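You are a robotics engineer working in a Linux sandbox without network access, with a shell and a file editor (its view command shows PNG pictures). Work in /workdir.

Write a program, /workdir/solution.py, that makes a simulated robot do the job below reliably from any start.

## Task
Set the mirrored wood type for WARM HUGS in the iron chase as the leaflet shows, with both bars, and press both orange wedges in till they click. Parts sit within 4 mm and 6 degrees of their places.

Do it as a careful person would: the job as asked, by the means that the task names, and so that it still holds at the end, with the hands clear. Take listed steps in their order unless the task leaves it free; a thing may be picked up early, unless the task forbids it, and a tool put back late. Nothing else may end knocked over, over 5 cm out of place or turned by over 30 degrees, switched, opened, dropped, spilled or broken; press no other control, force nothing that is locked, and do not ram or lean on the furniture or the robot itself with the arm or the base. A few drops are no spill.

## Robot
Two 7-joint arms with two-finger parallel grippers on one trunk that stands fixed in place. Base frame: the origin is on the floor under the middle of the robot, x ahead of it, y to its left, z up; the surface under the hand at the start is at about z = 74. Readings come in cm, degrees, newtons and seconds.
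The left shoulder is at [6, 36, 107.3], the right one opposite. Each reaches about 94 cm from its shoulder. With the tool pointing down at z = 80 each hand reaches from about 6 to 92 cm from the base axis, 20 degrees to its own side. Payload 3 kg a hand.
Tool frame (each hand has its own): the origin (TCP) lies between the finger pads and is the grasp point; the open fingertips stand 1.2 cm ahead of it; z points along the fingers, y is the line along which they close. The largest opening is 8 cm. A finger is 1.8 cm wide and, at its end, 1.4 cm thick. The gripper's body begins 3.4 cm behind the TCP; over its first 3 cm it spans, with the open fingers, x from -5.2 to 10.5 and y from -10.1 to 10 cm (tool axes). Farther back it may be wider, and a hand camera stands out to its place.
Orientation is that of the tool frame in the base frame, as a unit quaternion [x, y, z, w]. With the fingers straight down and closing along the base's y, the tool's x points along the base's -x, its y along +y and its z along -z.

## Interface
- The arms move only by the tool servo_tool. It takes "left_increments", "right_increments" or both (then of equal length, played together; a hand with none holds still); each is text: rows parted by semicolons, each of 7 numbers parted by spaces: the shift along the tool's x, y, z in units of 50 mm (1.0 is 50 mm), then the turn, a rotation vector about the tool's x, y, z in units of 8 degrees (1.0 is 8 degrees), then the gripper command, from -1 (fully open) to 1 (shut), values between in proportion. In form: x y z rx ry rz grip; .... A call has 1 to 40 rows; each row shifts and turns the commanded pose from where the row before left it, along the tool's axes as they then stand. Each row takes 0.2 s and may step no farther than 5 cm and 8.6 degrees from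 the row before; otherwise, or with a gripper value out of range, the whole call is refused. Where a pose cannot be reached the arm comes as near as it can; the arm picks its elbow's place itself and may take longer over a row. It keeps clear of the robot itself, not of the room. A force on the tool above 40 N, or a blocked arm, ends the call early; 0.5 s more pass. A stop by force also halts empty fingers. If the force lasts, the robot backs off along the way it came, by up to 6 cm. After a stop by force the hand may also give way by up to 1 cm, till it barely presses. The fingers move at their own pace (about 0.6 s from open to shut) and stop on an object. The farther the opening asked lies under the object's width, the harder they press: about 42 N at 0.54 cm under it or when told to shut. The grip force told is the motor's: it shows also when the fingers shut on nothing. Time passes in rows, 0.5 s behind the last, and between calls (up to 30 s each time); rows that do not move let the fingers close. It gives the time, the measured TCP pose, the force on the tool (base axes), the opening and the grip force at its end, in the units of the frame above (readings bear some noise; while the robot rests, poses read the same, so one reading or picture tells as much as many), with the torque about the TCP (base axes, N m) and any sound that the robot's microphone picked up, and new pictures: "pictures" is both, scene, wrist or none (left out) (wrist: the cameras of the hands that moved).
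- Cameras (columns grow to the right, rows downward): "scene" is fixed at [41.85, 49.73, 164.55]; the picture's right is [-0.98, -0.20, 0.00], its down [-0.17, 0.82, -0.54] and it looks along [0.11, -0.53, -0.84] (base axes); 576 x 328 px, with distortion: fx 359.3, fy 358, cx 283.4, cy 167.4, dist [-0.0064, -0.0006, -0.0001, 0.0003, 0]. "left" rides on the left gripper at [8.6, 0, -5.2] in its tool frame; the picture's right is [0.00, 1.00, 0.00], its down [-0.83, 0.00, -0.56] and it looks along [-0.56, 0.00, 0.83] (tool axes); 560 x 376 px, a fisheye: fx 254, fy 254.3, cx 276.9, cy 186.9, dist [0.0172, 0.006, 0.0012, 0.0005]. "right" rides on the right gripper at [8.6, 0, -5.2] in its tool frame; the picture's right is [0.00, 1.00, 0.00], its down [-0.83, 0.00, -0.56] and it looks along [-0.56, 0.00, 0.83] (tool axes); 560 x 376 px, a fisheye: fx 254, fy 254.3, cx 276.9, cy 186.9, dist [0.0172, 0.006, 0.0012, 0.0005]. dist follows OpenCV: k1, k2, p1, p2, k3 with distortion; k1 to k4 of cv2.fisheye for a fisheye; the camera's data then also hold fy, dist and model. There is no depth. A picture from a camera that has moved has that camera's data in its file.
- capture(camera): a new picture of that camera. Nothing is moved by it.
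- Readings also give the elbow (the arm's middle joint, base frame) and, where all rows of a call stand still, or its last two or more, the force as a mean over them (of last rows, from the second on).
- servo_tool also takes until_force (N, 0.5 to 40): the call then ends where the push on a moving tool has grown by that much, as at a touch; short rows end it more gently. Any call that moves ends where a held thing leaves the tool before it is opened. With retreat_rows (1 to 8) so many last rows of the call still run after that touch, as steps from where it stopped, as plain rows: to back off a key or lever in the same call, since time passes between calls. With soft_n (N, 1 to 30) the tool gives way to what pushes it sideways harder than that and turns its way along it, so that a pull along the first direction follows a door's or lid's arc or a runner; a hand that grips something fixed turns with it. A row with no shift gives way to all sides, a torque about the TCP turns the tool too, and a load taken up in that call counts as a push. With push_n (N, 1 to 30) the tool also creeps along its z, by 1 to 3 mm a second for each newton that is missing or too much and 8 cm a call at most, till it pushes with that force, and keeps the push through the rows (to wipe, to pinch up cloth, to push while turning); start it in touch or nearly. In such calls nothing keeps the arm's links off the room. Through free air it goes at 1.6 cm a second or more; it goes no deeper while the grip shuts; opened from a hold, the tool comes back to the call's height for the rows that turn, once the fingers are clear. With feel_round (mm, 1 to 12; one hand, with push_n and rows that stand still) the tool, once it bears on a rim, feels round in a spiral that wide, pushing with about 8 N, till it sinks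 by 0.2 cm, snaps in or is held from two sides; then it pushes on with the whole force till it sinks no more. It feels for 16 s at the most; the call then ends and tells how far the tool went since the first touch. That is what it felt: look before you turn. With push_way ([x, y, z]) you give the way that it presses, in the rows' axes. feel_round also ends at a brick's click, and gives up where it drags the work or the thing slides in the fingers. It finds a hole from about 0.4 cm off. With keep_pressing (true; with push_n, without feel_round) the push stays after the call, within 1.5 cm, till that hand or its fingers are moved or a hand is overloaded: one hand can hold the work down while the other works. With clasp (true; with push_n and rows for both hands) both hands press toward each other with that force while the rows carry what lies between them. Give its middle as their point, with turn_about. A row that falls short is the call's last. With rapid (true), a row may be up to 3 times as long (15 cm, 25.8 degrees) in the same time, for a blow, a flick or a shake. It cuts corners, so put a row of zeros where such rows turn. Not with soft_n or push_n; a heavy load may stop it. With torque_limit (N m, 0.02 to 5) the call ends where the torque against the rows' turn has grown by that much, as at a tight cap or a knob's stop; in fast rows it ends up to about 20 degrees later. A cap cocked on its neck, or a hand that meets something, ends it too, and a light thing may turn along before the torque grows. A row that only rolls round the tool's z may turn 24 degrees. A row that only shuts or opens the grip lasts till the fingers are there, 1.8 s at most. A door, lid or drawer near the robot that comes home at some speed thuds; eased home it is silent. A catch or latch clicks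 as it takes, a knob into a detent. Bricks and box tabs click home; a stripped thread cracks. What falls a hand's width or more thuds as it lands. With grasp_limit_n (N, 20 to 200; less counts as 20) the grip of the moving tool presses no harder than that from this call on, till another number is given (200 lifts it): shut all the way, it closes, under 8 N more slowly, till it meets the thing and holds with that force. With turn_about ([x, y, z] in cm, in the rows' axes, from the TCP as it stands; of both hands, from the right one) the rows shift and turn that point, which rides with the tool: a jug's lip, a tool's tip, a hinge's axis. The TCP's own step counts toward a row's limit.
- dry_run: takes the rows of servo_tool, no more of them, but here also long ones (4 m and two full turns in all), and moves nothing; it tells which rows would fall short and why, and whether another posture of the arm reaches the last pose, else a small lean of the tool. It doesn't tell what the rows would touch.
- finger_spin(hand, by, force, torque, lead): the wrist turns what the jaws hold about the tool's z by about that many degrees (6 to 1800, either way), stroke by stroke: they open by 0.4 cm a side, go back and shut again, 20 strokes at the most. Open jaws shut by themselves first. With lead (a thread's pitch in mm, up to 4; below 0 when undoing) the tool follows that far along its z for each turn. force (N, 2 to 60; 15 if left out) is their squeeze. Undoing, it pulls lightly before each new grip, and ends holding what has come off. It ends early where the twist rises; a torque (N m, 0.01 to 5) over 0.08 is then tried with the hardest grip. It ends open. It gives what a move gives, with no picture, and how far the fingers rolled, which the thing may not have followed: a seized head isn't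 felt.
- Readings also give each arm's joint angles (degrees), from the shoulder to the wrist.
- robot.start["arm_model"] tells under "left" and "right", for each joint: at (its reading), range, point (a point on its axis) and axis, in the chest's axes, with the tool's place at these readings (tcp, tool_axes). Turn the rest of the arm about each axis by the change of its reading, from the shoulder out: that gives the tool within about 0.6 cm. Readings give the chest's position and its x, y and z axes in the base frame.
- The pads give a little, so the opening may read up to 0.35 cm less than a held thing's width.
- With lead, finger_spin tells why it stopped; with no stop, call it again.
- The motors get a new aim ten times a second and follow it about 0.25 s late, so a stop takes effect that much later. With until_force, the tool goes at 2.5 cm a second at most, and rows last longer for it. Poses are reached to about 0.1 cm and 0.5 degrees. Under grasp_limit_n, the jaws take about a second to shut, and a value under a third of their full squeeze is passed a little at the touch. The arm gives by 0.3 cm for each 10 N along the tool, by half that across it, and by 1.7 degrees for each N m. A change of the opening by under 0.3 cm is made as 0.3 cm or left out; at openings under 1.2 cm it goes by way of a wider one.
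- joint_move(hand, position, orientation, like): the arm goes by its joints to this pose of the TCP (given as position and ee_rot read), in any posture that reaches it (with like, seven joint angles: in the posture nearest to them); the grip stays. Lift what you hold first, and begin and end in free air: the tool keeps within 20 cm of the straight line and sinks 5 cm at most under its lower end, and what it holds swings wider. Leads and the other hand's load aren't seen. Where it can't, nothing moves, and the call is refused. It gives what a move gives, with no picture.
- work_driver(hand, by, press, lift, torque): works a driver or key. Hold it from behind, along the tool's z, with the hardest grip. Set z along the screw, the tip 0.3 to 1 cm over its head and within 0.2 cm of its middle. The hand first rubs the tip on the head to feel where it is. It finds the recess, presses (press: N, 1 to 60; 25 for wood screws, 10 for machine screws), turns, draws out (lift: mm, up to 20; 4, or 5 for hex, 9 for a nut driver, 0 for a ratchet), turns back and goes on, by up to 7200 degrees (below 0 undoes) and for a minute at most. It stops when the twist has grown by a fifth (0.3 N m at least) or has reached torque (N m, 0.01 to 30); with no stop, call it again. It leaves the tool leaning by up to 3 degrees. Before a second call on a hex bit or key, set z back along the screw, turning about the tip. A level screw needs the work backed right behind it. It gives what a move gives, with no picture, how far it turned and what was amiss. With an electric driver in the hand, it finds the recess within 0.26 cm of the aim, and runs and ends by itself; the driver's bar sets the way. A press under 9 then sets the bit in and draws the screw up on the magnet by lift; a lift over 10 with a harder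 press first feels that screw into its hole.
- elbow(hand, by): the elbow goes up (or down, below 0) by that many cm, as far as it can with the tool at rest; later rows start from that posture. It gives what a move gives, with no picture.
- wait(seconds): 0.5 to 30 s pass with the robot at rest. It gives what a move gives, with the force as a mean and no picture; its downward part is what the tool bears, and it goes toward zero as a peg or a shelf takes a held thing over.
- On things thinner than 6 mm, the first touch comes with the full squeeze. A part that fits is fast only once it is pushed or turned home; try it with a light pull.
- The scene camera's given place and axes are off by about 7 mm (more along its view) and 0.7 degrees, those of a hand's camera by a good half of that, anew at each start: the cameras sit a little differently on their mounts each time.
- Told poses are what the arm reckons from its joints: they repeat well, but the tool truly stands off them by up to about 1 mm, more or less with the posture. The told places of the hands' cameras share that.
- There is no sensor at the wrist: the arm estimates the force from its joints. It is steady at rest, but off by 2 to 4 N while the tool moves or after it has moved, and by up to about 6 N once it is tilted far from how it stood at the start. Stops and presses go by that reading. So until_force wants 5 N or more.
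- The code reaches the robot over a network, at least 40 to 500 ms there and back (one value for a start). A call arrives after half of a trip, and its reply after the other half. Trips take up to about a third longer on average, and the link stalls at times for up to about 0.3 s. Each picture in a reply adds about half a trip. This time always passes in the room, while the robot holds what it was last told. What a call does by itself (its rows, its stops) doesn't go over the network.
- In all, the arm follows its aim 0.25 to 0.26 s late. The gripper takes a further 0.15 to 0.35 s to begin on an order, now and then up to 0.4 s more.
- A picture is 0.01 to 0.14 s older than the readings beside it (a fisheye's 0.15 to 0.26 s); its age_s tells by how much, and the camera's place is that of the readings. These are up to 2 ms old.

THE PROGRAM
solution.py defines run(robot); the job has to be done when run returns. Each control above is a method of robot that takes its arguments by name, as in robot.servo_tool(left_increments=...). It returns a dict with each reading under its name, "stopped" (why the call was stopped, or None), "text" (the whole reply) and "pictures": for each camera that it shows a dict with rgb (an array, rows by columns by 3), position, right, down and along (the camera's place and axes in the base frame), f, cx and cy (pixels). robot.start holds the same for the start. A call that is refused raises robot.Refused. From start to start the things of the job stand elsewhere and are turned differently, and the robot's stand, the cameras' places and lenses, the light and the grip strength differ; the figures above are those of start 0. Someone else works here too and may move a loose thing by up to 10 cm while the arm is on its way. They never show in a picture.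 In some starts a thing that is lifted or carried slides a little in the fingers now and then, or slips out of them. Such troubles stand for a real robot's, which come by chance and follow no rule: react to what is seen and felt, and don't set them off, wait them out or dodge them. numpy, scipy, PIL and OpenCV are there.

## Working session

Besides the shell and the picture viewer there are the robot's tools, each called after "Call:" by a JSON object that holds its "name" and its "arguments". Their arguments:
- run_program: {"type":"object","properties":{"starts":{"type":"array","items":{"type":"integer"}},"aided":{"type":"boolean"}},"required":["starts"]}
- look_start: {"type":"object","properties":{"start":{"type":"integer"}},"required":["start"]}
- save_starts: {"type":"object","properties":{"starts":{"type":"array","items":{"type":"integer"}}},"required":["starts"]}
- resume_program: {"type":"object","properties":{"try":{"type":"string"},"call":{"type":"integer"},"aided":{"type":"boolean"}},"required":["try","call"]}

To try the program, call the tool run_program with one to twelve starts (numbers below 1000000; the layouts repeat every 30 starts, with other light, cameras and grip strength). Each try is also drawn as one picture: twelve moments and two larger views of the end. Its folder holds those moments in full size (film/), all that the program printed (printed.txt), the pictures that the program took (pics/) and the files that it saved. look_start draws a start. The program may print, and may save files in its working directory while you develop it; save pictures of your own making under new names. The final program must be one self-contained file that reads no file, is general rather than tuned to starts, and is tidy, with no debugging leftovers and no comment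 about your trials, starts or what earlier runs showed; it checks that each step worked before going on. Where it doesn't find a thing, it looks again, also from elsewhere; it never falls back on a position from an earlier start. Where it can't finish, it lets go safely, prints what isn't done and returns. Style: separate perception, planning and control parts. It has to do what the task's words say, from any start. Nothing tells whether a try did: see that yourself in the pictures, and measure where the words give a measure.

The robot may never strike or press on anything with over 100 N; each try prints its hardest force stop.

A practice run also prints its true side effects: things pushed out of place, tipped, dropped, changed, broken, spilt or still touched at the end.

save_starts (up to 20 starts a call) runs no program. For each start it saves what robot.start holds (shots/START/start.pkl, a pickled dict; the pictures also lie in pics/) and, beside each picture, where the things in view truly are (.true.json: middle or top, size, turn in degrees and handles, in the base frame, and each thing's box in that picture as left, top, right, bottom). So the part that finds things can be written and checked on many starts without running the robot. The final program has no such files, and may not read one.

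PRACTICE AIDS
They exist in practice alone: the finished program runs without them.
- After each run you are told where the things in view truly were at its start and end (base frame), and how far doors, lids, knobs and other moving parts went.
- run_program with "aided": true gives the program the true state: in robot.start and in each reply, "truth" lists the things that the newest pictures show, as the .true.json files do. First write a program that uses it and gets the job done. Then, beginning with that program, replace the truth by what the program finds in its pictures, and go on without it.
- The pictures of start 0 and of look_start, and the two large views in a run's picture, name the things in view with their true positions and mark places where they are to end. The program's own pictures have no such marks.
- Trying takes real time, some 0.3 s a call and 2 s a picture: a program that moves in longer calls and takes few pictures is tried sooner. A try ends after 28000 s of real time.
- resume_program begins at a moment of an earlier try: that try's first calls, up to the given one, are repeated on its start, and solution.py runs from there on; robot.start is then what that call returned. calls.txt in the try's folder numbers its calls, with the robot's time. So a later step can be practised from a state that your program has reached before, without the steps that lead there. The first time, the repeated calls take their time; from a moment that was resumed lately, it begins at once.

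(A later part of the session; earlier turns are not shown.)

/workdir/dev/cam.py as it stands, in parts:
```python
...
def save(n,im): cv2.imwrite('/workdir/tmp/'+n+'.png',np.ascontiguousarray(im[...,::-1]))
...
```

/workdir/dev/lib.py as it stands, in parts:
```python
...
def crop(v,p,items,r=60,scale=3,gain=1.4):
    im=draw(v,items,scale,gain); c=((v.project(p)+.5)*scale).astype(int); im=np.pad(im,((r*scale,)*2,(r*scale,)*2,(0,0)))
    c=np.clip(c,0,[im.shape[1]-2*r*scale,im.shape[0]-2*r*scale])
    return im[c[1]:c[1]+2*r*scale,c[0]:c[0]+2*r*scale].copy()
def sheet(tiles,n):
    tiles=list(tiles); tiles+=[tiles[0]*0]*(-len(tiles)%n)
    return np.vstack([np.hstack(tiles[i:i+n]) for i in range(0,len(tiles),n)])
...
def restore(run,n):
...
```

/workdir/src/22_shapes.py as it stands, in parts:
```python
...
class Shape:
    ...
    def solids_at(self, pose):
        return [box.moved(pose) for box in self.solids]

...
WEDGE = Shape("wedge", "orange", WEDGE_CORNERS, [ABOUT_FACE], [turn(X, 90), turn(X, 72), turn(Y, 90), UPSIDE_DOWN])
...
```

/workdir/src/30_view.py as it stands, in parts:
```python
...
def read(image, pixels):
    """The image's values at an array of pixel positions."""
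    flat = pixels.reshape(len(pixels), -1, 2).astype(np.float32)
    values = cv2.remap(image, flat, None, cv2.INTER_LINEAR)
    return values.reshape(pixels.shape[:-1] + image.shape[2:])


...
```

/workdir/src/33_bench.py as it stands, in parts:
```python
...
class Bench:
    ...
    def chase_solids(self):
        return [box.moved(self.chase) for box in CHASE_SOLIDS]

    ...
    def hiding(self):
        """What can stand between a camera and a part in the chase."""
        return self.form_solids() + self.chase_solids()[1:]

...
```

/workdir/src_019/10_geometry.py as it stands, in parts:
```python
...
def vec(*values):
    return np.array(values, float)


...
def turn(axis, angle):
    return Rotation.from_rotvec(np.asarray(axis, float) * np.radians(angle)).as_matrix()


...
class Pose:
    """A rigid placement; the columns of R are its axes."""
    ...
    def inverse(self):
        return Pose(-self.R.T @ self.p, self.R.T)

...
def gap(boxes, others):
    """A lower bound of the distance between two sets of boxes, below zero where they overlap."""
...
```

```bash
cd /workdir && cat src/32_parts.py
```

```text
# --- Finding the parts -------------------------------------------------------

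GLYPH_SCALE, GLYPH_HALF = 8, 2.5
GLYPH_YAWS = np.arange(0, 360, 6)
GLYPH_DISC = np.linalg.norm(grid_on(Pose(), GLYPH_HALF, GLYPH_SCALE), axis=-1) < GLYPH_HALF
SLOPES = [turn(turn(Z, way) @ X, 20) for way in range(0, 360, 45)]
TUMBLES = Rotation.from_quat(np.random.default_rng(0).normal(size=(1200, 4))).as_matrix()
FAR, CLOSE = 4.5, 11.0
LEAST_SCORE = {"block": 0.62, "wedge": 0.55, "bar": 0.45}


def stamp(shape, yaw, half, scale, blur):
    """A block's inked face as a chart on that face would show it."""
    count, fine = 2 * int(half * scale) + 1, 4
    image = np.zeros((count * fine,) * 2, np.uint8)
    loops = [(loop @ turn(Z, -yaw)[:2, :2])[:, ::-1] * scale * fine + (count * fine - 1) / 2
             for loop in shape.loops]
    cv2.fillPoly(image, [np.rint(loop * 16).astype(np.int32) for loop in loops], 1, shift=4)
    image = cv2.resize(image.astype(np.float32), (count, count), interpolation=cv2.INTER_AREA)
    return cv2.GaussianBlur(image, (0, 0), blur * scale)


def standardised(rows):
    return unit(rows - rows.mean(-1, keepdims=True)).astype(np.float32)


STAMPS = standardised(np.array([stamp(shape, yaw, GLYPH_HALF, GLYPH_SCALE, 0.12)[GLYPH_DISC]
                                for shape in BLOCKS.values() for yaw in GLYPH_YAWS]))


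def by_score(guess):
    return -guess[0]


class Sighting:
    """A part in a picture: for each shape it might have, scores and poses, the best first."""

    def __init__(self, guesses, detail=0.0, doubt=0.15):
        guesses = {shape: sorted(found, key=by_score) for shape, found in guesses.items()}
        self.shape = max(guesses, key=lambda shape: guesses[shape][0][0])
        self.score, self.pose = guesses[self.shape][0]
        self.guesses = {shape: found for shape, found in guesses.items() if found[0][0] > self.score - doubt}
        self.detail, self.name = detail, None

    def fallen(self):
        return self.shape.kind == "block" and self.pose.R[2, 2] < 0.5

    def worth(self):
        return min(self.detail, CLOSE) * self.score ** 2

    def solids(self):
        return self.shape.solids_at(self.pose)

    def overlaps(self, other):
        near = np.linalg.norm(self.pose.p - other.pose.p) < 1.8
        return near or gap(self.solids(), other.solids()) < -0.7


def summits(chart, image, blur, least):
    """The places on a chart where the smoothed image peaks."""
    soft = cv2.GaussianBlur(image, (0, 0), blur * chart.scale)
    return chart.points[(soft == cv2.dilate(soft, disc(3 * chart.scale))) & (soft > least)]


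def in_full_view(view, point, radius):
    ring = point + radius * np.array([turn(Z, way) @ X for way in range(0, 360, 30)])
    return view.shows(np.vstack([point, ring])).all()


def grade(match):
    """Spreads out correlations, as the letters' bold faces differ only in their slits."""
    return 1 - 0.9 * np.sqrt(np.clip(1 - match, 0, 1))


def match_glyphs(view, plane, known):
    """For each block, the turns at which its glyph matches the ink near the plane's origin."""
    chart = Chart(view, plane, GLYPH_HALF + 1, GLYPH_SCALE, known)
    windows = sliding_window_view(chart(view.ink), GLYPH_DISC.shape)
    matches = standardised(windows[:, :, GLYPH_DISC].reshape(-1, STAMPS.shape[1])) @ STAMPS.T
    places = grid_on(Pose(), 1, GLYPH_SCALE).reshape(-1, 3) - (BODY / 2 + RELIEF) * Z
    scores, spots = (a.reshape(len(BLOCKS), -1) for a in (grade(matches.max(0)), matches.argmax(0)))
    guesses = {}
    for shape, score, spot in zip(BLOCKS.values(), scores, spots):
        peaks = (score >= np.roll(score, 1)) & (score > np.roll(score, -1)) & (score > score.max() - 0.1)
        guesses[shape] = [(float(score[i]), plane @ Pose(places[spot[i]], turn(Z, GLYPH_YAWS[i])))
                          for i in np.union1d(np.flatnonzero(peaks), [score.argmax()])]
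    return Sighting(guesses)


class Blob:
    """The paint round a point, seen along the ray, to compare a part's silhouette with."""

    def __init__(self, view, point, colour, bench=None):
        ray = unit(point - view.pose.p)
        side = unit(np.cross(ray, X))
        self.plane = Pose(point, np.column_stack([side, np.cross(ray, side), ray]))
        self.chart = Chart(view, self.plane, 3.5, 10, bench.lookalikes(colour, view) if bench else ())
        self.eye = self.plane.inverse() @ view.pose.p
        painted = self.chart(view.surface(colour))
        labels = cv2.connectedComponents((painted > 0.3).astype(np.uint8))[1]
        self.body = painted * np.isin(labels, labels[np.linalg.norm(self.chart.points - point, axis=-1) < 1.2])
        self.ink = self.chart(view.paint("ink")) * (colour == "wood")
        self.open = self.chart.open & ((painted > 0.5) | view.shows(self.chart.points, bench.hiding() if bench else ()))
        self.middle = np.average(self.chart.points, (0, 1), self.body + 1e-9)

    def drawn(self, points):
        rays = self.plane.inverse() @ points - self.eye
        flat = (self.eye - rays * self.eye[2] / rays[:, 2:])[:, 1::-1]
        return np.rint((flat * self.chart.scale + len(self.body) // 2) * 16).astype(np.int32)

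    def cover(self, shape, pose):
        body, ink = np.zeros_like(self.body), np.zeros_like(self.body)
        cv2.fillConvexPoly(body, cv2.convexHull(self.drawn(pose @ shape.vertices)), 1, shift=4)
        body *= self.open
        shared = (body * self.body).sum()
        if shape.loops and pose.R[:, 2] @ self.plane.R[:, 2] < -0.1:
            face = np.insert(shape.loops[0], 2, BODY / 2 + RELIEF, axis=1)
            cv2.fillPoly(ink, [self.drawn(pose @ face)], 1, shift=4)
        stained = 0.7 * (np.abs(ink - self.ink) * body).sum()
        return float((shared - stained) / (body.sum() + self.body.sum() - shared + 1))


def match_silhouettes(view, bench, point, shapes):
    """Tries each way that these shapes can lie against the blob of their paint."""
    blob = Blob(view, point, shapes[0].colour, bench)
    ground, guesses = bench.ground(blob.middle), {}
    for shape in shapes:
        guesses[shape] = []
        for stance in shape.stances[1:] if shape.loops else shape.stances:
            place = view.toward(blob.middle, shape.resting(point, stance, ground).p[2])
            poses = [Pose(place, turn(Z, yaw) @ stance) for yaw in range(0, 360, 12)]
            scores = np.array([blob.cover(shape, pose) for pose in poses])
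            best = scores.argmax()
            guesses[shape] += [(scores[i], poses[i]) for i in (best, best - len(poses) // 2)]
    return Sighting(guesses)


def sight_block(view, bench, point, missing):
    """A block by its glyph, level or leaning, or else a missing one that has fallen over."""
    face = view.toward(point, bench.ground(point) + BODY + RELIEF)
    faces = bench.form_faces()
    found = match_glyphs(view, Pose(face), faces)
    if 0.4 < found.score < 0.82 and bench.uneven(face, 3.5):
        leaning = max((match_glyphs(view, Pose(face + 0.2 * Z, R), faces) for R in SLOPES), key=lambda s: s.score)
        found = leaning if leaning.score > found.score + 0.03 else found
    if found.score > 0.64:
        return [found]
    return [match_silhouettes(view, bench, point, missing)] if missing else []


def sight_bar(view, bench, shape, chart):
    """The longest stripe of the bar's paint with other colours on both sides of it."""
    painted, seen = chart(view.paint(shape.colour)), chart.open.astype(np.float32)
    if painted.sum() < 8 * chart.scale ** 2:
        return []
    score, pose = -1, None
    for yaw in range(0, 180, 6):
        core, near, far = (rectangle_filter(vec(*half), yaw, chart.scale, 10.5)
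                           for half in ((7.5, 0.6), (8.2, 1.5), (9.5, 2.6)))
        inside, around = (cv2.filter2D(painted, -1, k / k.sum()) for k in (core, far - near))
        shown = cv2.filter2D(seen, -1, core / core.sum())
        scores = (inside - 1.5 * around) / np.maximum(shown, 0.7) ** 0.5
        if scores.max() > score:
            score, pose = float(scores.max()), Pose(chart.points.reshape(-1, 3)[scores.argmax()], turn(Z, yaw))
    poses = [shape.resting(pose.p, pose.R @ stance, bench.ground(pose.p)) for stance in shape.stances]
    return [Sighting({shape: [(score, Pose(view.toward(pose.p, p.p[2]), p.R)) for p in poses]})]


def likeness(view, shape, pose, support, bench=None):
    """How well a fitted part explains the picture, from 0 to about 1."""
    if shape.loops and pose.R[:, 2] @ unit(view.pose.p - pose.p) > 0.3 and pose.R[2, 2] > 0.5:
        chart = Chart(view, pose @ Pose((0, 0, BODY / 2 + RELIEF)), 2.2, 20)
        face = (np.abs(grid_on(Pose(), 2.2, 20)[..., :2]) < shape.size[:2] / 2 + 0.05).all(-1) & chart.open
        match = correlation(*(a.ravel() for a in (chart(view.ink), stamp(shape, 0, 2.2, 20, 0.075), face)))
        return 0.3 * support + 0.7 * float(grade(match)) + 0.1
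    if shape.kind == "bar":
        return support
    return 0.7 * support + 0.3 * Blob(view, pose.p, shape.colour, bench).cover(shape, pose)


def measure(view, bench, shape, guess):
    """Fits a part as it lies level and, where the ground is uneven, as it leans."""
    hiding = bench.hiding()
    level = shape.resting(guess.p, shape.levelled(guess.R), bench.ground(guess.p))
    level = Pose(view.toward(guess.p, level.p[2]), level.R)
    pose, support = fit_resting(view, shape, level, (0.6, 0.6, 0.02), (0.1, 0.1, 8), hiding)
    best = (likeness(view, shape, pose, support, bench), pose)
    if bench.uneven(np.vstack([pose.p, pose @ shape.vertices]), 0.8):
        pose, _ = fit_resting(view, shape, guess, (0.6, 0.6, 0.4), (12, 12, 8), hiding)
        sink = bench.headroom(shape, pose)
        pose = Pose(view.toward(pose.p, pose.p[2] - sink), pose.R) if abs(sink) < 0.6 else pose
        pose, support = fit_part([view], shape, Prior(pose, (0.3, 0.3, 0.08), (4, 4, 4)), hiding, (4, 3, 2))
        score, points = likeness(view, shape, pose, support, bench), pose @ shape.vertices
        if score > best[0] + 0.03 and points[:, 2].min() > min(map(bench.ground, points)) - 0.25:
            best = (score, pose)
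    return best


def tumbled_guesses(views, bench, shape, point):
    """Of all the ways a part can be turned, those whose silhouettes fit the views best."""
    for _ in range(2):
        blobs = [Blob(view, point, shape.colour, bench) for view in views]
        rays = [unit(blob.middle - view.pose.p) for blob, view in zip(blobs, views)]
        across = [np.eye(3) - np.outer(ray, ray) for ray in rays]
        misses = sum(matrix @ (blob.middle - point) for matrix, blob in zip(across, blobs))
        point = point + np.linalg.solve(sum(across) + 0.02 * np.eye(3), misses)
    poses = [Pose(point - sunk * Z, R) for sunk in (0, 0.5) for R in TUMBLES]
    return sorted(poses, key=lambda pose: -sum(blob.cover(shape, pose) for blob in blobs))[:12]


def triangulate(views, bench, shape, guess):
    """Fits a part to views from different sides, which also tell how high it lies and how it leans."""
    hiding = bench.hiding()

    def refined(pose, shift, tilt):
        pose, support = fit_part(views, shape, Prior(pose, shift, tilt), hiding, (4, 3, 2))
        sunk = gap(shape.solids_at(pose), [bench.table, bench.board, *bench.chase_solids(), *hiding]) < -0.4
        return np.mean([likeness(view, shape, pose, support, bench) for view in views]) - 0.5 * sunk, pose

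    score, pose = refined(guess, (0.3, 0.3, 0.02), (0.1, 0.1, 8))
    best = (score + 0.03, pose)
    starts = [Pose(views[0].toward(guess.p, guess.p[2] + rise), guess.R @ turn(X, roll))
              for rise in (0, -0.8, 0.8, 1.6, 2.4) for roll in ((0, 45, 90, 135) if shape.kind == "bar" else [0])]
    if shape.kind != "bar" and score < 0.8:
        starts += tumbled_guesses(views, bench, shape, guess.p)
    for pose in starts:
        pose, _ = fit_part(views, shape, Prior(pose, (0.8, 0.8, 0.8), (15, 15, 15)), hiding, (14, 9, 5, 3))
        if shape.kind == "bar":
            pose = pose.shifted(lengthwise(views, shape, pose, hiding))
        best = min(best, refined(pose, (0.3, 0.3, 0.3), (8, 8, 8)), key=by_score)
    return best


def examine(view, bench, sighting):
    """The sighting with its likeliest guesses fitted to the picture."""
    ranked = sorted(((score, shape, pose) for shape, found in sighting.guesses.items() for score, pose in found),
                    key=by_score)
    guesses = {}
    for _, shape, pose in ranked[:10]:
        guesses.setdefault(shape, []).append(measure(view, bench, shape, pose))
    return Sighting(guesses, sighting.detail, 0.15 if sighting.fallen() else 0.05)


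def sight_parts(view, bench, shapes, missing):
    """What the picture shows of the loose parts, measured where they are close."""
    def table_chart(masks):
        chart = Chart(view, bench.table.pose.at_height(bench.height + 2), bench.table.size[:2] / 2, 3, masks)
        chart.open &= (view.detail(chart.points) > FAR) & ~bench.leaflet_floor().covers(chart.points)
        return chart

    charts = {colour: table_chart(bench.lookalikes(colour, view)) for colour in {shape.colour for shape in shapes}}
    found = [s for shape in shapes if shape.kind == "bar" for s in sight_bar(view, bench, shape, charts[shape.colour])]
    if chart := charts.get("orange"):
        found += [match_silhouettes(view, bench, point, [WEDGE])
                  for point in summits(chart, chart(view.paint("orange")), 0.8, 0.25) if in_full_view(view, point, 2)]
    if chart := charts.get("wood"):
        inked = table_chart(bench.form_faces())(view.paint("ink"))
        wooden = inked + chart(0.4 * view.paint("brown") + 0.3 * view.paint("wood"))
        found += [s for point in summits(chart, wooden, 1, 0.15) if in_full_view(view, point, 2.3)
                  for s in sight_block(view, bench, point, missing)]
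    kept = []
    for sighting in sorted(found, key=lambda s: 0.3 * s.fallen() - s.score):
        if sighting.score > 0.45 and not any(sighting.overlaps(other) for other in kept):
            sighting.detail = float(view.detail(sighting.pose.p))
            sighting = examine(view, bench, sighting) if sighting.detail > CLOSE else sighting
            if sighting.score > LEAST_SCORE[sighting.shape.kind] - 0.25 * (sighting.shape is WEDGE):
                kept.append(sighting)
    return kept


def measure_held(view, shape, held):
    """The held part's pose in the tool's axes, where it may have slid or pivoted, and its likeness."""
    sink = 0.02 if shape.kind == "bar" else 0.3
    prior = Prior(view.tool @ held, (0.4, 0.04, sink), (0.5, 8, 0.5), view.tool.R)
    slides = [(0, 0, 0), (0, 0.5, 0), (0.7, 0, 0), (-0.7, 0, 0), (0, 0, 15), (0, 0, -15)]
    best = (0, held)
    for x, z, pivot in slides:
        start = view.tool @ Pose((x, 0, z), turn(Y, pivot)) @ held
        pose, support = fit_part([view], shape, prior, [], (14, 9, 5, 3, 2, 2), start)
        local = view.tool.inverse() @ pose
        score = likeness(view, shape, pose, support) - misturn(local.R, held.R) / 300
        best = min(best, (score, local), key=by_score)
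        if best[0] > 0.9:
            break
    return best
```

```bash
cd /workdir && cat src/30_view.py
```

```text
# =============================================================================
# Perception
# =============================================================================

# Each paint runs along a line of (log red/green, log blue/green), from glare to deep shade.
PAINTS = {
    "ink": [(0.24, -0.06), (1.2, 0.0)],
    "wood": [(0.17, -0.34), (0.26, -0.58), (0.31, -0.9)],
    "brown": [(0.28, -0.27), (0.43, -0.5)],
    "orange": [(0.53, -0.55), (0.6, -0.8), (0.68, -1.3)],
    "blue": [(-0.1, 0.13), (-0.35, 0.33)],
    "green": [(-0.14, -0.15), (-0.22, -0.22), (-0.3, -0.26)],
    "table": [(0.06, -0.14), (0.12, -0.23)],
    "iron": [(-0.01, 0.02), (0.02, -0.03)],
}
# The paints that a thing of each colour shows in, with its edges, glare and shade.
SURFACES = {"wood": ("wood", "brown", "ink"), "brown": ("brown", "orange", "wood", "ink"),
            "orange": ("orange", "brown", "ink"), "blue": ("blue",), "iron": ("iron", "table")}
CHROMA = np.arange(-1.6, 1.6, 0.02)
CONTRAST = np.array([[0.33, 0.34, 0.33], [1.2, -1.2, 0], [0.4, 0.4, -0.8]], np.float32)


def paint_tables():
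    """For every chromaticity, how likely it is to be each of the paints."""
    grid = np.stack(np.meshgrid(CHROMA, CHROMA, indexing="ij"), -1)
    distance = {}
    for name, line in PAINTS.items():
        stops = np.vstack([np.linspace(a, b, 25) for a, b in zip(line, line[1:])])
        distance[name] = ((grid[:, :, None] - stops) ** 2).sum(-1).min(-1)
    nearest = np.min(list(distance.values()), axis=0)
    odds = {name: np.exp((nearest - d) / (2 * 0.05 ** 2)) for name, d in distance.items()}
    total = sum(odds.values())
    return {name: (value / total).astype(np.float32) for name, value in odds.items()}


PAINT_TABLES = paint_tables()


class Camera:
    """What has been learnt about a hand's camera: how it sits and its colour cast."""

    def __init__(self):
        self.mount = Pose()
        self.cast = np.zeros(2)


class View:
    """One picture of a hand's fisheye camera, with the hand and its load as they stood."""

    def __init__(self, picture, camera, tool, hand, load=()):
        self.lens, self.camera, self.tool, self.hand, self.load = picture, camera, tool, hand, list(load)
        left, _, right = np.linalg.svd(np.array([picture[k] for k in ("right", "down", "along")]).T)
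        self.told = Pose(picture["position"], left @ right)
        raw = picture["rgb"].astype(np.float32)
        self.rgb = cv2.GaussianBlur(raw, (0, 0), 0.6)
        soft = np.log(cv2.GaussianBlur(raw, (0, 0), 1.0) + 4)
        chroma = soft[..., [0, 2]] - soft[..., [1]]
        green = (chroma[..., 0] < -0.12) & (chroma[..., 1] < -0.05) & (raw[..., 1] > 25)
        if green.sum() > 8000:
            camera.cast = np.median(chroma[green], axis=0) - PAINTS["green"][1]
        cells = (chroma - camera.cast - CHROMA[0]) / (CHROMA[1] - CHROMA[0])
        self.cells = tuple(np.moveaxis(np.clip(np.rint(cells), 0, len(CHROMA) - 1), -1, 0).astype(int))
        red, blue = np.moveaxis(self.rgb[..., [0, 2]] * np.exp(-camera.cast), -1, 0)
        redness = (red + blue - 2 * self.rgb[..., 1]) / (self.rgb.mean(-1) + 30)
        self.ink = np.clip(redness + 0.06, 0, None).astype(np.float32)
        self.painted = {}

    @property
    def pose(self):
        return self.told @ self.camera.mount

    def paint(self, *names):
        """How much each pixel looks like one of these paints."""
        if names not in self.painted:
            self.painted[names] = sum(PAINT_TABLES[name] for name in names)[self.cells]
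        return self.painted[names]

    def surface(self, colour):
        """How much each pixel looks like a thing of this colour; the fringes of inked type are no wedge."""
        if colour not in self.painted:
            self.painted[colour] = self.paint(*SURFACES[colour])
            if colour == "orange":
                core = cv2.erode((self.paint("orange", "brown") > 0.4).astype(np.uint8), disc(7))
                self.painted[colour] = self.painted[colour] * cv2.dilate(core, disc(13))
        return self.painted[colour]

    def project(self, points):
        local, k = self.pose.inverse() @ points, self.lens["dist"]
        radius = np.hypot(local[..., 0], local[..., 1]) + 1e-12
        t = np.arctan2(radius, local[..., 2])
        t2 = t * t
        scale = t * (1 + t2 * (k[0] + t2 * (k[1] + t2 * (k[2] + t2 * k[3])))) / radius
        return (local[..., :2] * scale[..., None] * (self.lens["f"], self.lens["fy"])
                + (self.lens["cx"], self.lens["cy"]))

    def shows(self, points, solids=()):
        """Which points are in the picture and hidden neither by the hand nor by the solids."""
        pixels, (rows, columns) = self.project(points), self.ink.shape
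        seen = np.linalg.norm(pixels - (self.lens["cx"], self.lens["cy"]), axis=-1) < columns / 2 - 12
        seen &= (pixels[..., 1] > 4) & (pixels[..., 1] < rows - 5)
        eye = self.pose.p
        for box in (*self.hand, *solids):
            seen[seen] = ~box.blocks(eye, points[seen])
        return seen

    def toward(self, point, z):
        """The place at this height that the picture shows where it shows the point."""
        eye = self.pose.p
        return eye + (point - eye) * (z - eye[2]) / (point[2] - eye[2])

    def detail(self, points):
        """Pixels per cm on a level surface at these points."""
        way = self.pose.p - points
        distance = np.linalg.norm(way, axis=-1)
        return self.lens["f"] / distance * np.sqrt(np.abs(way[..., 2]) / distance)


def read(image, pixels):
    """The image's values at an array of pixel positions."""
    flat = pixels.reshape(len(pixels), -1, 2).astype(np.float32)
    values = cv2.remap(image, flat, None, cv2.INTER_LINEAR)
    return values.reshape(pixels.shape[:-1] + image.shape[2:])


def grid_on(plane, half, scale):
    """Points on a pose's x-y plane, this many to the cm, indexed by x and then y."""
    ticks = [np.arange(-int(h * scale), int(h * scale) + 1) / scale for h in np.broadcast_to(half, 2)]
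    x, y = np.meshgrid(*ticks, indexing="ij")
    return plane @ np.stack([x, y, np.zeros_like(x)], -1)


class Chart:
    """A picture redrawn on a plane, without the hand and what lies before or behind the solids."""

    def __init__(self, view, plane, half, scale, solids=()):
        self.scale = scale
        self.points = grid_on(plane, half, scale)
        self.pixels = view.project(self.points)
        coarse = view.shows(self.points[::2, ::2])
        beyond = 2 * self.points[::2, ::2] - view.pose.p
        for box in solids:
            coarse[coarse] = ~box.blocks(view.pose.p, beyond[coarse])
        self.open = coarse.repeat(2, 0).repeat(2, 1)[:len(self.points), :self.points.shape[1]]

    def __call__(self, image):
        return read(image, self.pixels) * self.open


def disc(diameter):
    return cv2.getStructuringElement(cv2.MORPH_ELLIPSE, (int(diameter) | 1,) * 2)


def patches(mask, opening):
    """The connected parts of a mask once thinner things are removed, largest first."""
    mask = cv2.morphologyEx(mask.astype(np.uint8), cv2.MORPH_OPEN, disc(opening))
    count, labels, stats, _ = cv2.connectedComponentsWithStats(mask)
    order = sorted(range(1, count), key=lambda i: -stats[i, cv2.CC_STAT_AREA])
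    return [labels == i for i in order[:25]]


def rectangle_round(points):
    """The smallest level rectangle round the points, with its y along the longer side."""
    middle, sides, angle = cv2.minAreaRect(points[:, :2].astype(np.float32))
    angle = wrap(angle + (90 if sides[0] > sides[1] else 0), 180)
    return Pose((*middle, points[0, 2]), turn(Z, angle)), sorted(sides)


def correlation(a, b, weight):
    """The weighted correlation of two arrays over their last axis."""
    total = weight.sum(-1, keepdims=True) + 1e-9
    a, b = (v - (v * weight).sum(-1, keepdims=True) / total for v in (a, b))
    return (a * b * weight).sum(-1) / np.sqrt((a * a * weight).sum(-1) * (b * b * weight).sum(-1) + 1e-9)


# --- Fitting a model's edges to a picture ------------------------------------

class Evidence:
    """Edge points found in a picture, each a measure of the model's shift across it."""

    def __init__(self, points, slopes, offsets, weights):
        self.points, self.slopes, self.offsets, self.weights = points, slopes, offsets, weights

    def rows(self, centre):
        """How a shift and a turn about the centre move each edge, in pixels."""
        return np.hstack([self.slopes, np.cross(self.points - centre, self.slopes)])

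    def support(self):
        """The share of the visible edges that lie where the model has them."""
        return float((self.weights * np.exp(-0.5 * (self.offsets / 1.2) ** 2)).sum()
                     / max(len(self.weights), 15))


def find_edges(view, pose, edges, reach, solids, kind, colour=None):
    """Searches across the visible edges of a "solid", of its "rim" only, or round a "face".

    Without a colour the face is one of ink.
    """
    points = pose @ edges[:, :3]
    way, first, second = (edges[:, i:i + 3] @ pose.R.T for i in (3, 6, 9))
    ray = unit(view.pose.p - points)
    facing = np.stack([(ray * first).sum(1), (ray * second).sum(1)])
    rim = (facing.max(0) > 0) & (facing.min(0) <= 0)
    seen = {"solid": rim | (facing.min(0) > 0.15), "rim": rim, "face": facing[0] > 0.2}[kind] & view.shows(points, solids)
    if not seen.any():
        return Evidence(points[:0], points[:0], np.zeros(0), np.zeros(0))
    outward = (second if kind == "face" else first + second)[seen]
    points, way, rim = points[seen], way[seen], rim[seen]
    moved = view.project(points + np.vstack([np.zeros(3), np.eye(3) * 1e-3])[:, None])
    pixels, slope = moved[0], np.moveaxis(moved[1:] - moved[0], 0, -1) / 1e-3
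    along = unit(np.einsum("nij,nj->ni", slope, way))
    across = along[:, ::-1] * (1, -1)
    across *= np.sign(np.einsum("ni,nij,nj->n", across, slope, outward) + 1e-9)[:, None]

    steps = np.arange(-reach - 3, reach + 3.1, 0.5)
    strip = (pixels[:, None, None] + steps[:, None, None] * across[:, None, None]
             + vec(-1.5, 0, 1.5)[:, None] * along[:, None, None])
    if colour:
        rgb, member = read(view.rgb, strip).mean(2), read(view.surface(colour), strip).mean(2)
        change = np.linalg.norm((rgb[:, 7:-3] - rgb[:, 3:-7]) @ CONTRAST.T, axis=2)
        strength = change / (rgb.mean((1, 2))[:, None] + 20)
        inside, outside = member[:, :-10], member[:, 10:]
        bounded = np.where(rim[:, None], np.clip(inside - outside, 0, 1), inside * outside)
        trust = 0.1 + 0.9 * (inside if kind == "face" else bounded)
    else:
        ink = read(view.ink, strip).mean(2)
        strength, trust = np.clip(ink[:, 3:-7] - ink[:, 7:-3], 0, None) * 1.5, np.ones((len(ink), 1))
    steps, every = steps[5:-5], np.arange(len(points))
    merit = np.sqrt(strength) * trust * np.exp(-0.5 * (steps / (0.6 * reach)) ** 2)
    peak = (strength[:, 1:-1] >= strength[:, :-2]) & (strength[:, 1:-1] > strength[:, 2:])
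    best = (merit[:, 1:-1] * peak).argmax(1) + 1
    before, at, after = (strength[every, best + i] for i in (-1, 0, 1))
    offsets = steps[best] + np.clip(0.25 * (before - after) / (before - 2 * at + after - 1e-9), -0.25, 0.25)
    weights = np.clip(at / 0.12, 0, 1) * np.broadcast_to(trust, strength.shape)[every, best] * peak.any(1)
    return Evidence(points, np.einsum("ni,nij->nj", across, slope), offsets, weights)


def solve(rows, offsets, weights, reach, stiffness, slack):
    """The robust least-squares step, held by a prior that would like it to be slack."""
    step = np.zeros(rows.shape[1])
    for scale in (1.0, 0.5, 0.3, 0.3):
        robust = weights / (1 + ((offsets - rows @ step) / (scale * reach)) ** 2) ** 2
        step = np.linalg.solve((rows.T * robust) @ rows + stiffness,
                               (rows.T * robust) @ offsets + stiffness @ slack)
    return step


class Prior:
    """Where a thing is expected, and how surely along and about the given axes."""

    def __init__(self, pose, shift, tilt, axes=np.eye(3)):
        self.pose = pose
        frame = np.kron(np.eye(2), axes)
        self.stiffness = frame @ np.diag(np.r_[shift, np.radians(tilt)] ** -2.0) @ frame.T

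    def slack(self, pose):
        return np.r_[self.pose.p - pose.p, np.radians(turn_vector(self.pose.R @ pose.R.T))]


def fit(gather, prior, reaches, start=None):
    """Moves a model until its edges lie on the picture's; gives its pose and support."""
    pose = start or prior.pose
    for reach in reaches:
        found = gather(pose, reach)
        rows = np.vstack([e.rows(pose.p) for e in found])
        offsets, weights = (np.concatenate([getattr(e, k) for e in found]) for k in ("offsets", "weights"))
        pose = pose.nudged(solve(rows, offsets, weights, reach, prior.stiffness, prior.slack(pose)))
    return pose, float(np.mean([e.support() for e in gather(pose, 2)]))


CHASE_RIM = solid_edges(corners((2 * OUTER[0], 2 * OUTER[1], RAIL + BED)) + (RAIL - BED) / 2 * Z)[::2]


def lengthwise(views, shape, pose, solids):
    """The shift along a bar that brings its ends onto those of the stripe of paint."""
    ticks, shifts = np.arange(-160, 161) / 10, np.arange(-40, 41) / 10
    scores = -2 * np.abs(shifts)
    for view in views:
        eye = pose.inverse() @ view.pose.p
        axis = 1 + np.abs(eye[1:]).argmax()
        face = np.eye(3)[axis] * np.sign(eye[axis]) * shape.size[axis] / 2
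        rays = shape.vertices - eye
        shadow = eye[0] + rays[:, 0] * (face[axis] - eye[axis]) / rays[:, axis]
        points = pose @ (face + np.outer(ticks, X))
        painted = read(view.paint(shape.colour, "ink"), view.project(points)[None])[0]
        beyond = np.abs(ticks - shifts[:, None] - (shadow.max() + shadow.min()) / 2) - np.ptp(shadow) / 2
        scores += (-np.sign(beyond) * (beyond < 2)) @ ((painted - 0.5) * view.shows(points, solids))
    return pose.R[:, 0] * shifts[scores.argmax()]


def fit_part(views, shape, prior, solids, reaches=(8, 5, 3, 2, 2), start=None):
    def gather(pose, reach):
        hiding = solids + shape.solids_at(pose)[1:]
        return ([find_edges(view, pose, shape.edges, reach, hiding, "solid", shape.colour) for view in views]
                + [find_edges(view, pose, shape.outline, reach, solids, "face") for view in views
                   if shape.loops and pose.R[:, 2] @ unit(view.pose.p - pose.p) > 0.3])
    return fit(gather, prior, reaches, start)


def fit_resting(view, shape, guess, shift, tilt, solids):
    """A bar's long edges say nothing of where its ends are, so these are looked for apart."""
    pose, support = fit_part([view], shape, Prior(guess, shift, tilt), solids)
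    if shape.kind != "bar":
        return pose, support
    centred = pose.shifted(lengthwise([view], shape, pose, solids))
    return fit_part([view], shape, Prior(centred, shift, tilt), solids, (4, 3, 2))


def chase_edges(view, chase, reach, solids):
    """Far from the fit only the chase's rim against the board is unmistakable."""
    if reach > 4:
        return find_edges(view, chase, CHASE_RIM, reach, solids, "rim", "iron")
    return find_edges(view, chase, CHASE_EDGES, reach, solids, "face", "iron")


def fit_chase(view, chase, solids):
    """The best of the fits from where the chase was and from round about; a shadow can mislead one."""
    prior = Prior(chase, (0.5, 0.5, 0.03), (0.1, 0.1, 3))

    def fitted(shift, reaches):
        return fit(lambda pose, reach: [chase_edges(view, pose, reach, solids)], prior, reaches, chase.shifted(shift))

    fine = (4, 3, 2, 2)
    stayed = fitted(0, fine)
    shifts = [way * step for way in (X, Y) for step in (-0.5, -0.25, 0.25, 0.5)]
    moved = max([fitted(0, (16, 10, 6, *fine))] + [fitted(shift, fine) for shift in shifts], key=lambda f: f[1])
    return moved if moved[1] > stayed[1] + 0.04 else stayed


def calibrate(views, chase, height_doubt):
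    """Fits a camera's mount together with the chase that its views show."""
    camera = views[0].camera
    prior = Prior(chase, (2, 2, height_doubt), (0.02, 0.02, 10))
    mount_prior = Prior(Pose(), (0.3, 0.3, 0.3), (0.35, 0.35, 0.35))
    stiffness = np.zeros((12, 12))
    stiffness[:6, :6], stiffness[6:, 6:] = prior.stiffness, mount_prior.stiffness
    for reach in (24, 16, 10, 6, 4, 3, 2, 2):
        found = [chase_edges(view, chase, reach, []) for view in views]
        rows = np.vstack([np.hstack([e.rows(chase.p), -e.rows(view.pose.p) @ np.kron(np.eye(2), view.told.R)])
                          for e, view in zip(found, views)])
        offsets, weights = (np.concatenate([getattr(e, k) for e in found]) for k in ("offsets", "weights"))
        slack = np.r_[prior.slack(chase), mount_prior.slack(camera.mount)]
        step = solve(rows, offsets, weights * 0.2, reach, stiffness, slack)
        chase, camera.mount = chase.nudged(step[:6]), camera.mount.nudged(step[6:])
    return chase, float(np.mean([e.support() for e in found]))
```

```bash
cd /workdir && cat > dev/t_a.py <<'E'
exec(open('/workdir/dev/lib.py').read())
run='020_start39'
tiles=[]
for n in range(102,114):
    v,B=restore(run,n)
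    sn=[t for t in v.truth if 'snow' in t['name']]
    print(n,[(t['centre'],t['tilt']) for t in sn],[(t['centre'],t['tilt']) for t in v.truth if 'wedge' in t['name']])
    tiles.append(crop(v,vec(56,12.5,76.3),[],r=80,scale=2))
save('a',sheet(tiles,4))
v,B=restore(run,103); v2,_=restore(run,104)
g=Pose((55.92,12.47,76.24),turn(Z,85.48))
for b in [B.table,B.board,*B.chase_solids(),*B.hiding()]: print(round(gap(WEDGE.solids_at(g),[b]),2),end=' ')
print(B.chase.inverse()@g.p, B.form['foot stick'].p)
E
python dev/t_a.py
```

```text
102 [([59.5, 14.2, 76.3], 1)] [([55.9, 12.6, 76.3], 5), ([50.6, -1.4, 75.3], 90)]
103 [([59.5, 14.2, 76.3], 1)] [([55.9, 12.6, 76.3], 5), ([50.6, -1.4, 75.3], 90)]
104 [([59.5, 14.2, 76.3], 1)] [([55.9, 12.6, 76.3], 5), ([50.6, -1.4, 75.3], 90)]
105 [([59.5, 14.2, 76.3], 1)] [([55.9, 12.6, 76.3], 5), ([50.6, -1.4, 75.3], 90)]
106 [([59.5, 14.2, 76.3], 1)] [([55.9, 12.6, 76.3], 5), ([50.6, -1.4, 75.3], 90)]
107 [([59.5, 14.3, 76.3], 2)] [([55.9, 12.6, 76.3], 6), ([50.6, -1.4, 75.3], 90)]
108 [([59.5, 14.3, 76.3], 2)] [([55.9, 12.6, 76.3], 6), ([50.6, -1.4, 75.3], 90)]
109 [([59.4, 14.2, 76.7], 3)] [([55.8, 12.6, 76.2], 3), ([50.6, -1.4, 75.3], 90)]
110 [([59.4, 14.2, 76.7], 3)] [([55.8, 12.6, 76.2], 3), ([50.6, -1.4, 75.3], 90)]
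111 [([58.5, 14.6, 76.8], 32)] [([49.6, 10.5, 75.3], 90), ([50.6, -1.4, 75.3], 90)]
112 [([58.5, 14.6, 76.8], 32)] [([49.6, 10.5, 75.3], 90), ([50.6, -1.4, 75.3], 90)]
113 [([58.5, 14.6, 76.8], 32)] [([49.6, 10.5, 80.0], 90), ([50.6, -1.4, 75.3], 90)]
1.27 0.67 0.26 8.77 4.49 0.3 0.01 0.33 10.36 9.18 1.54 4.39 -0.5 5.58 6.44 5.6 5.89 5.9 6.18 6.1 6.36 6.34 6.64 0.69 1.11 0.86 1.15 1.05 1.35 2.77 2.93 5.31 5.45 8.36 8.57 8.77 4.49 0.3 0.01 0.33 10.36 9.18 1.54 [-4.42  4.41  1.26] [-3.45 -0.1   0.85]
```

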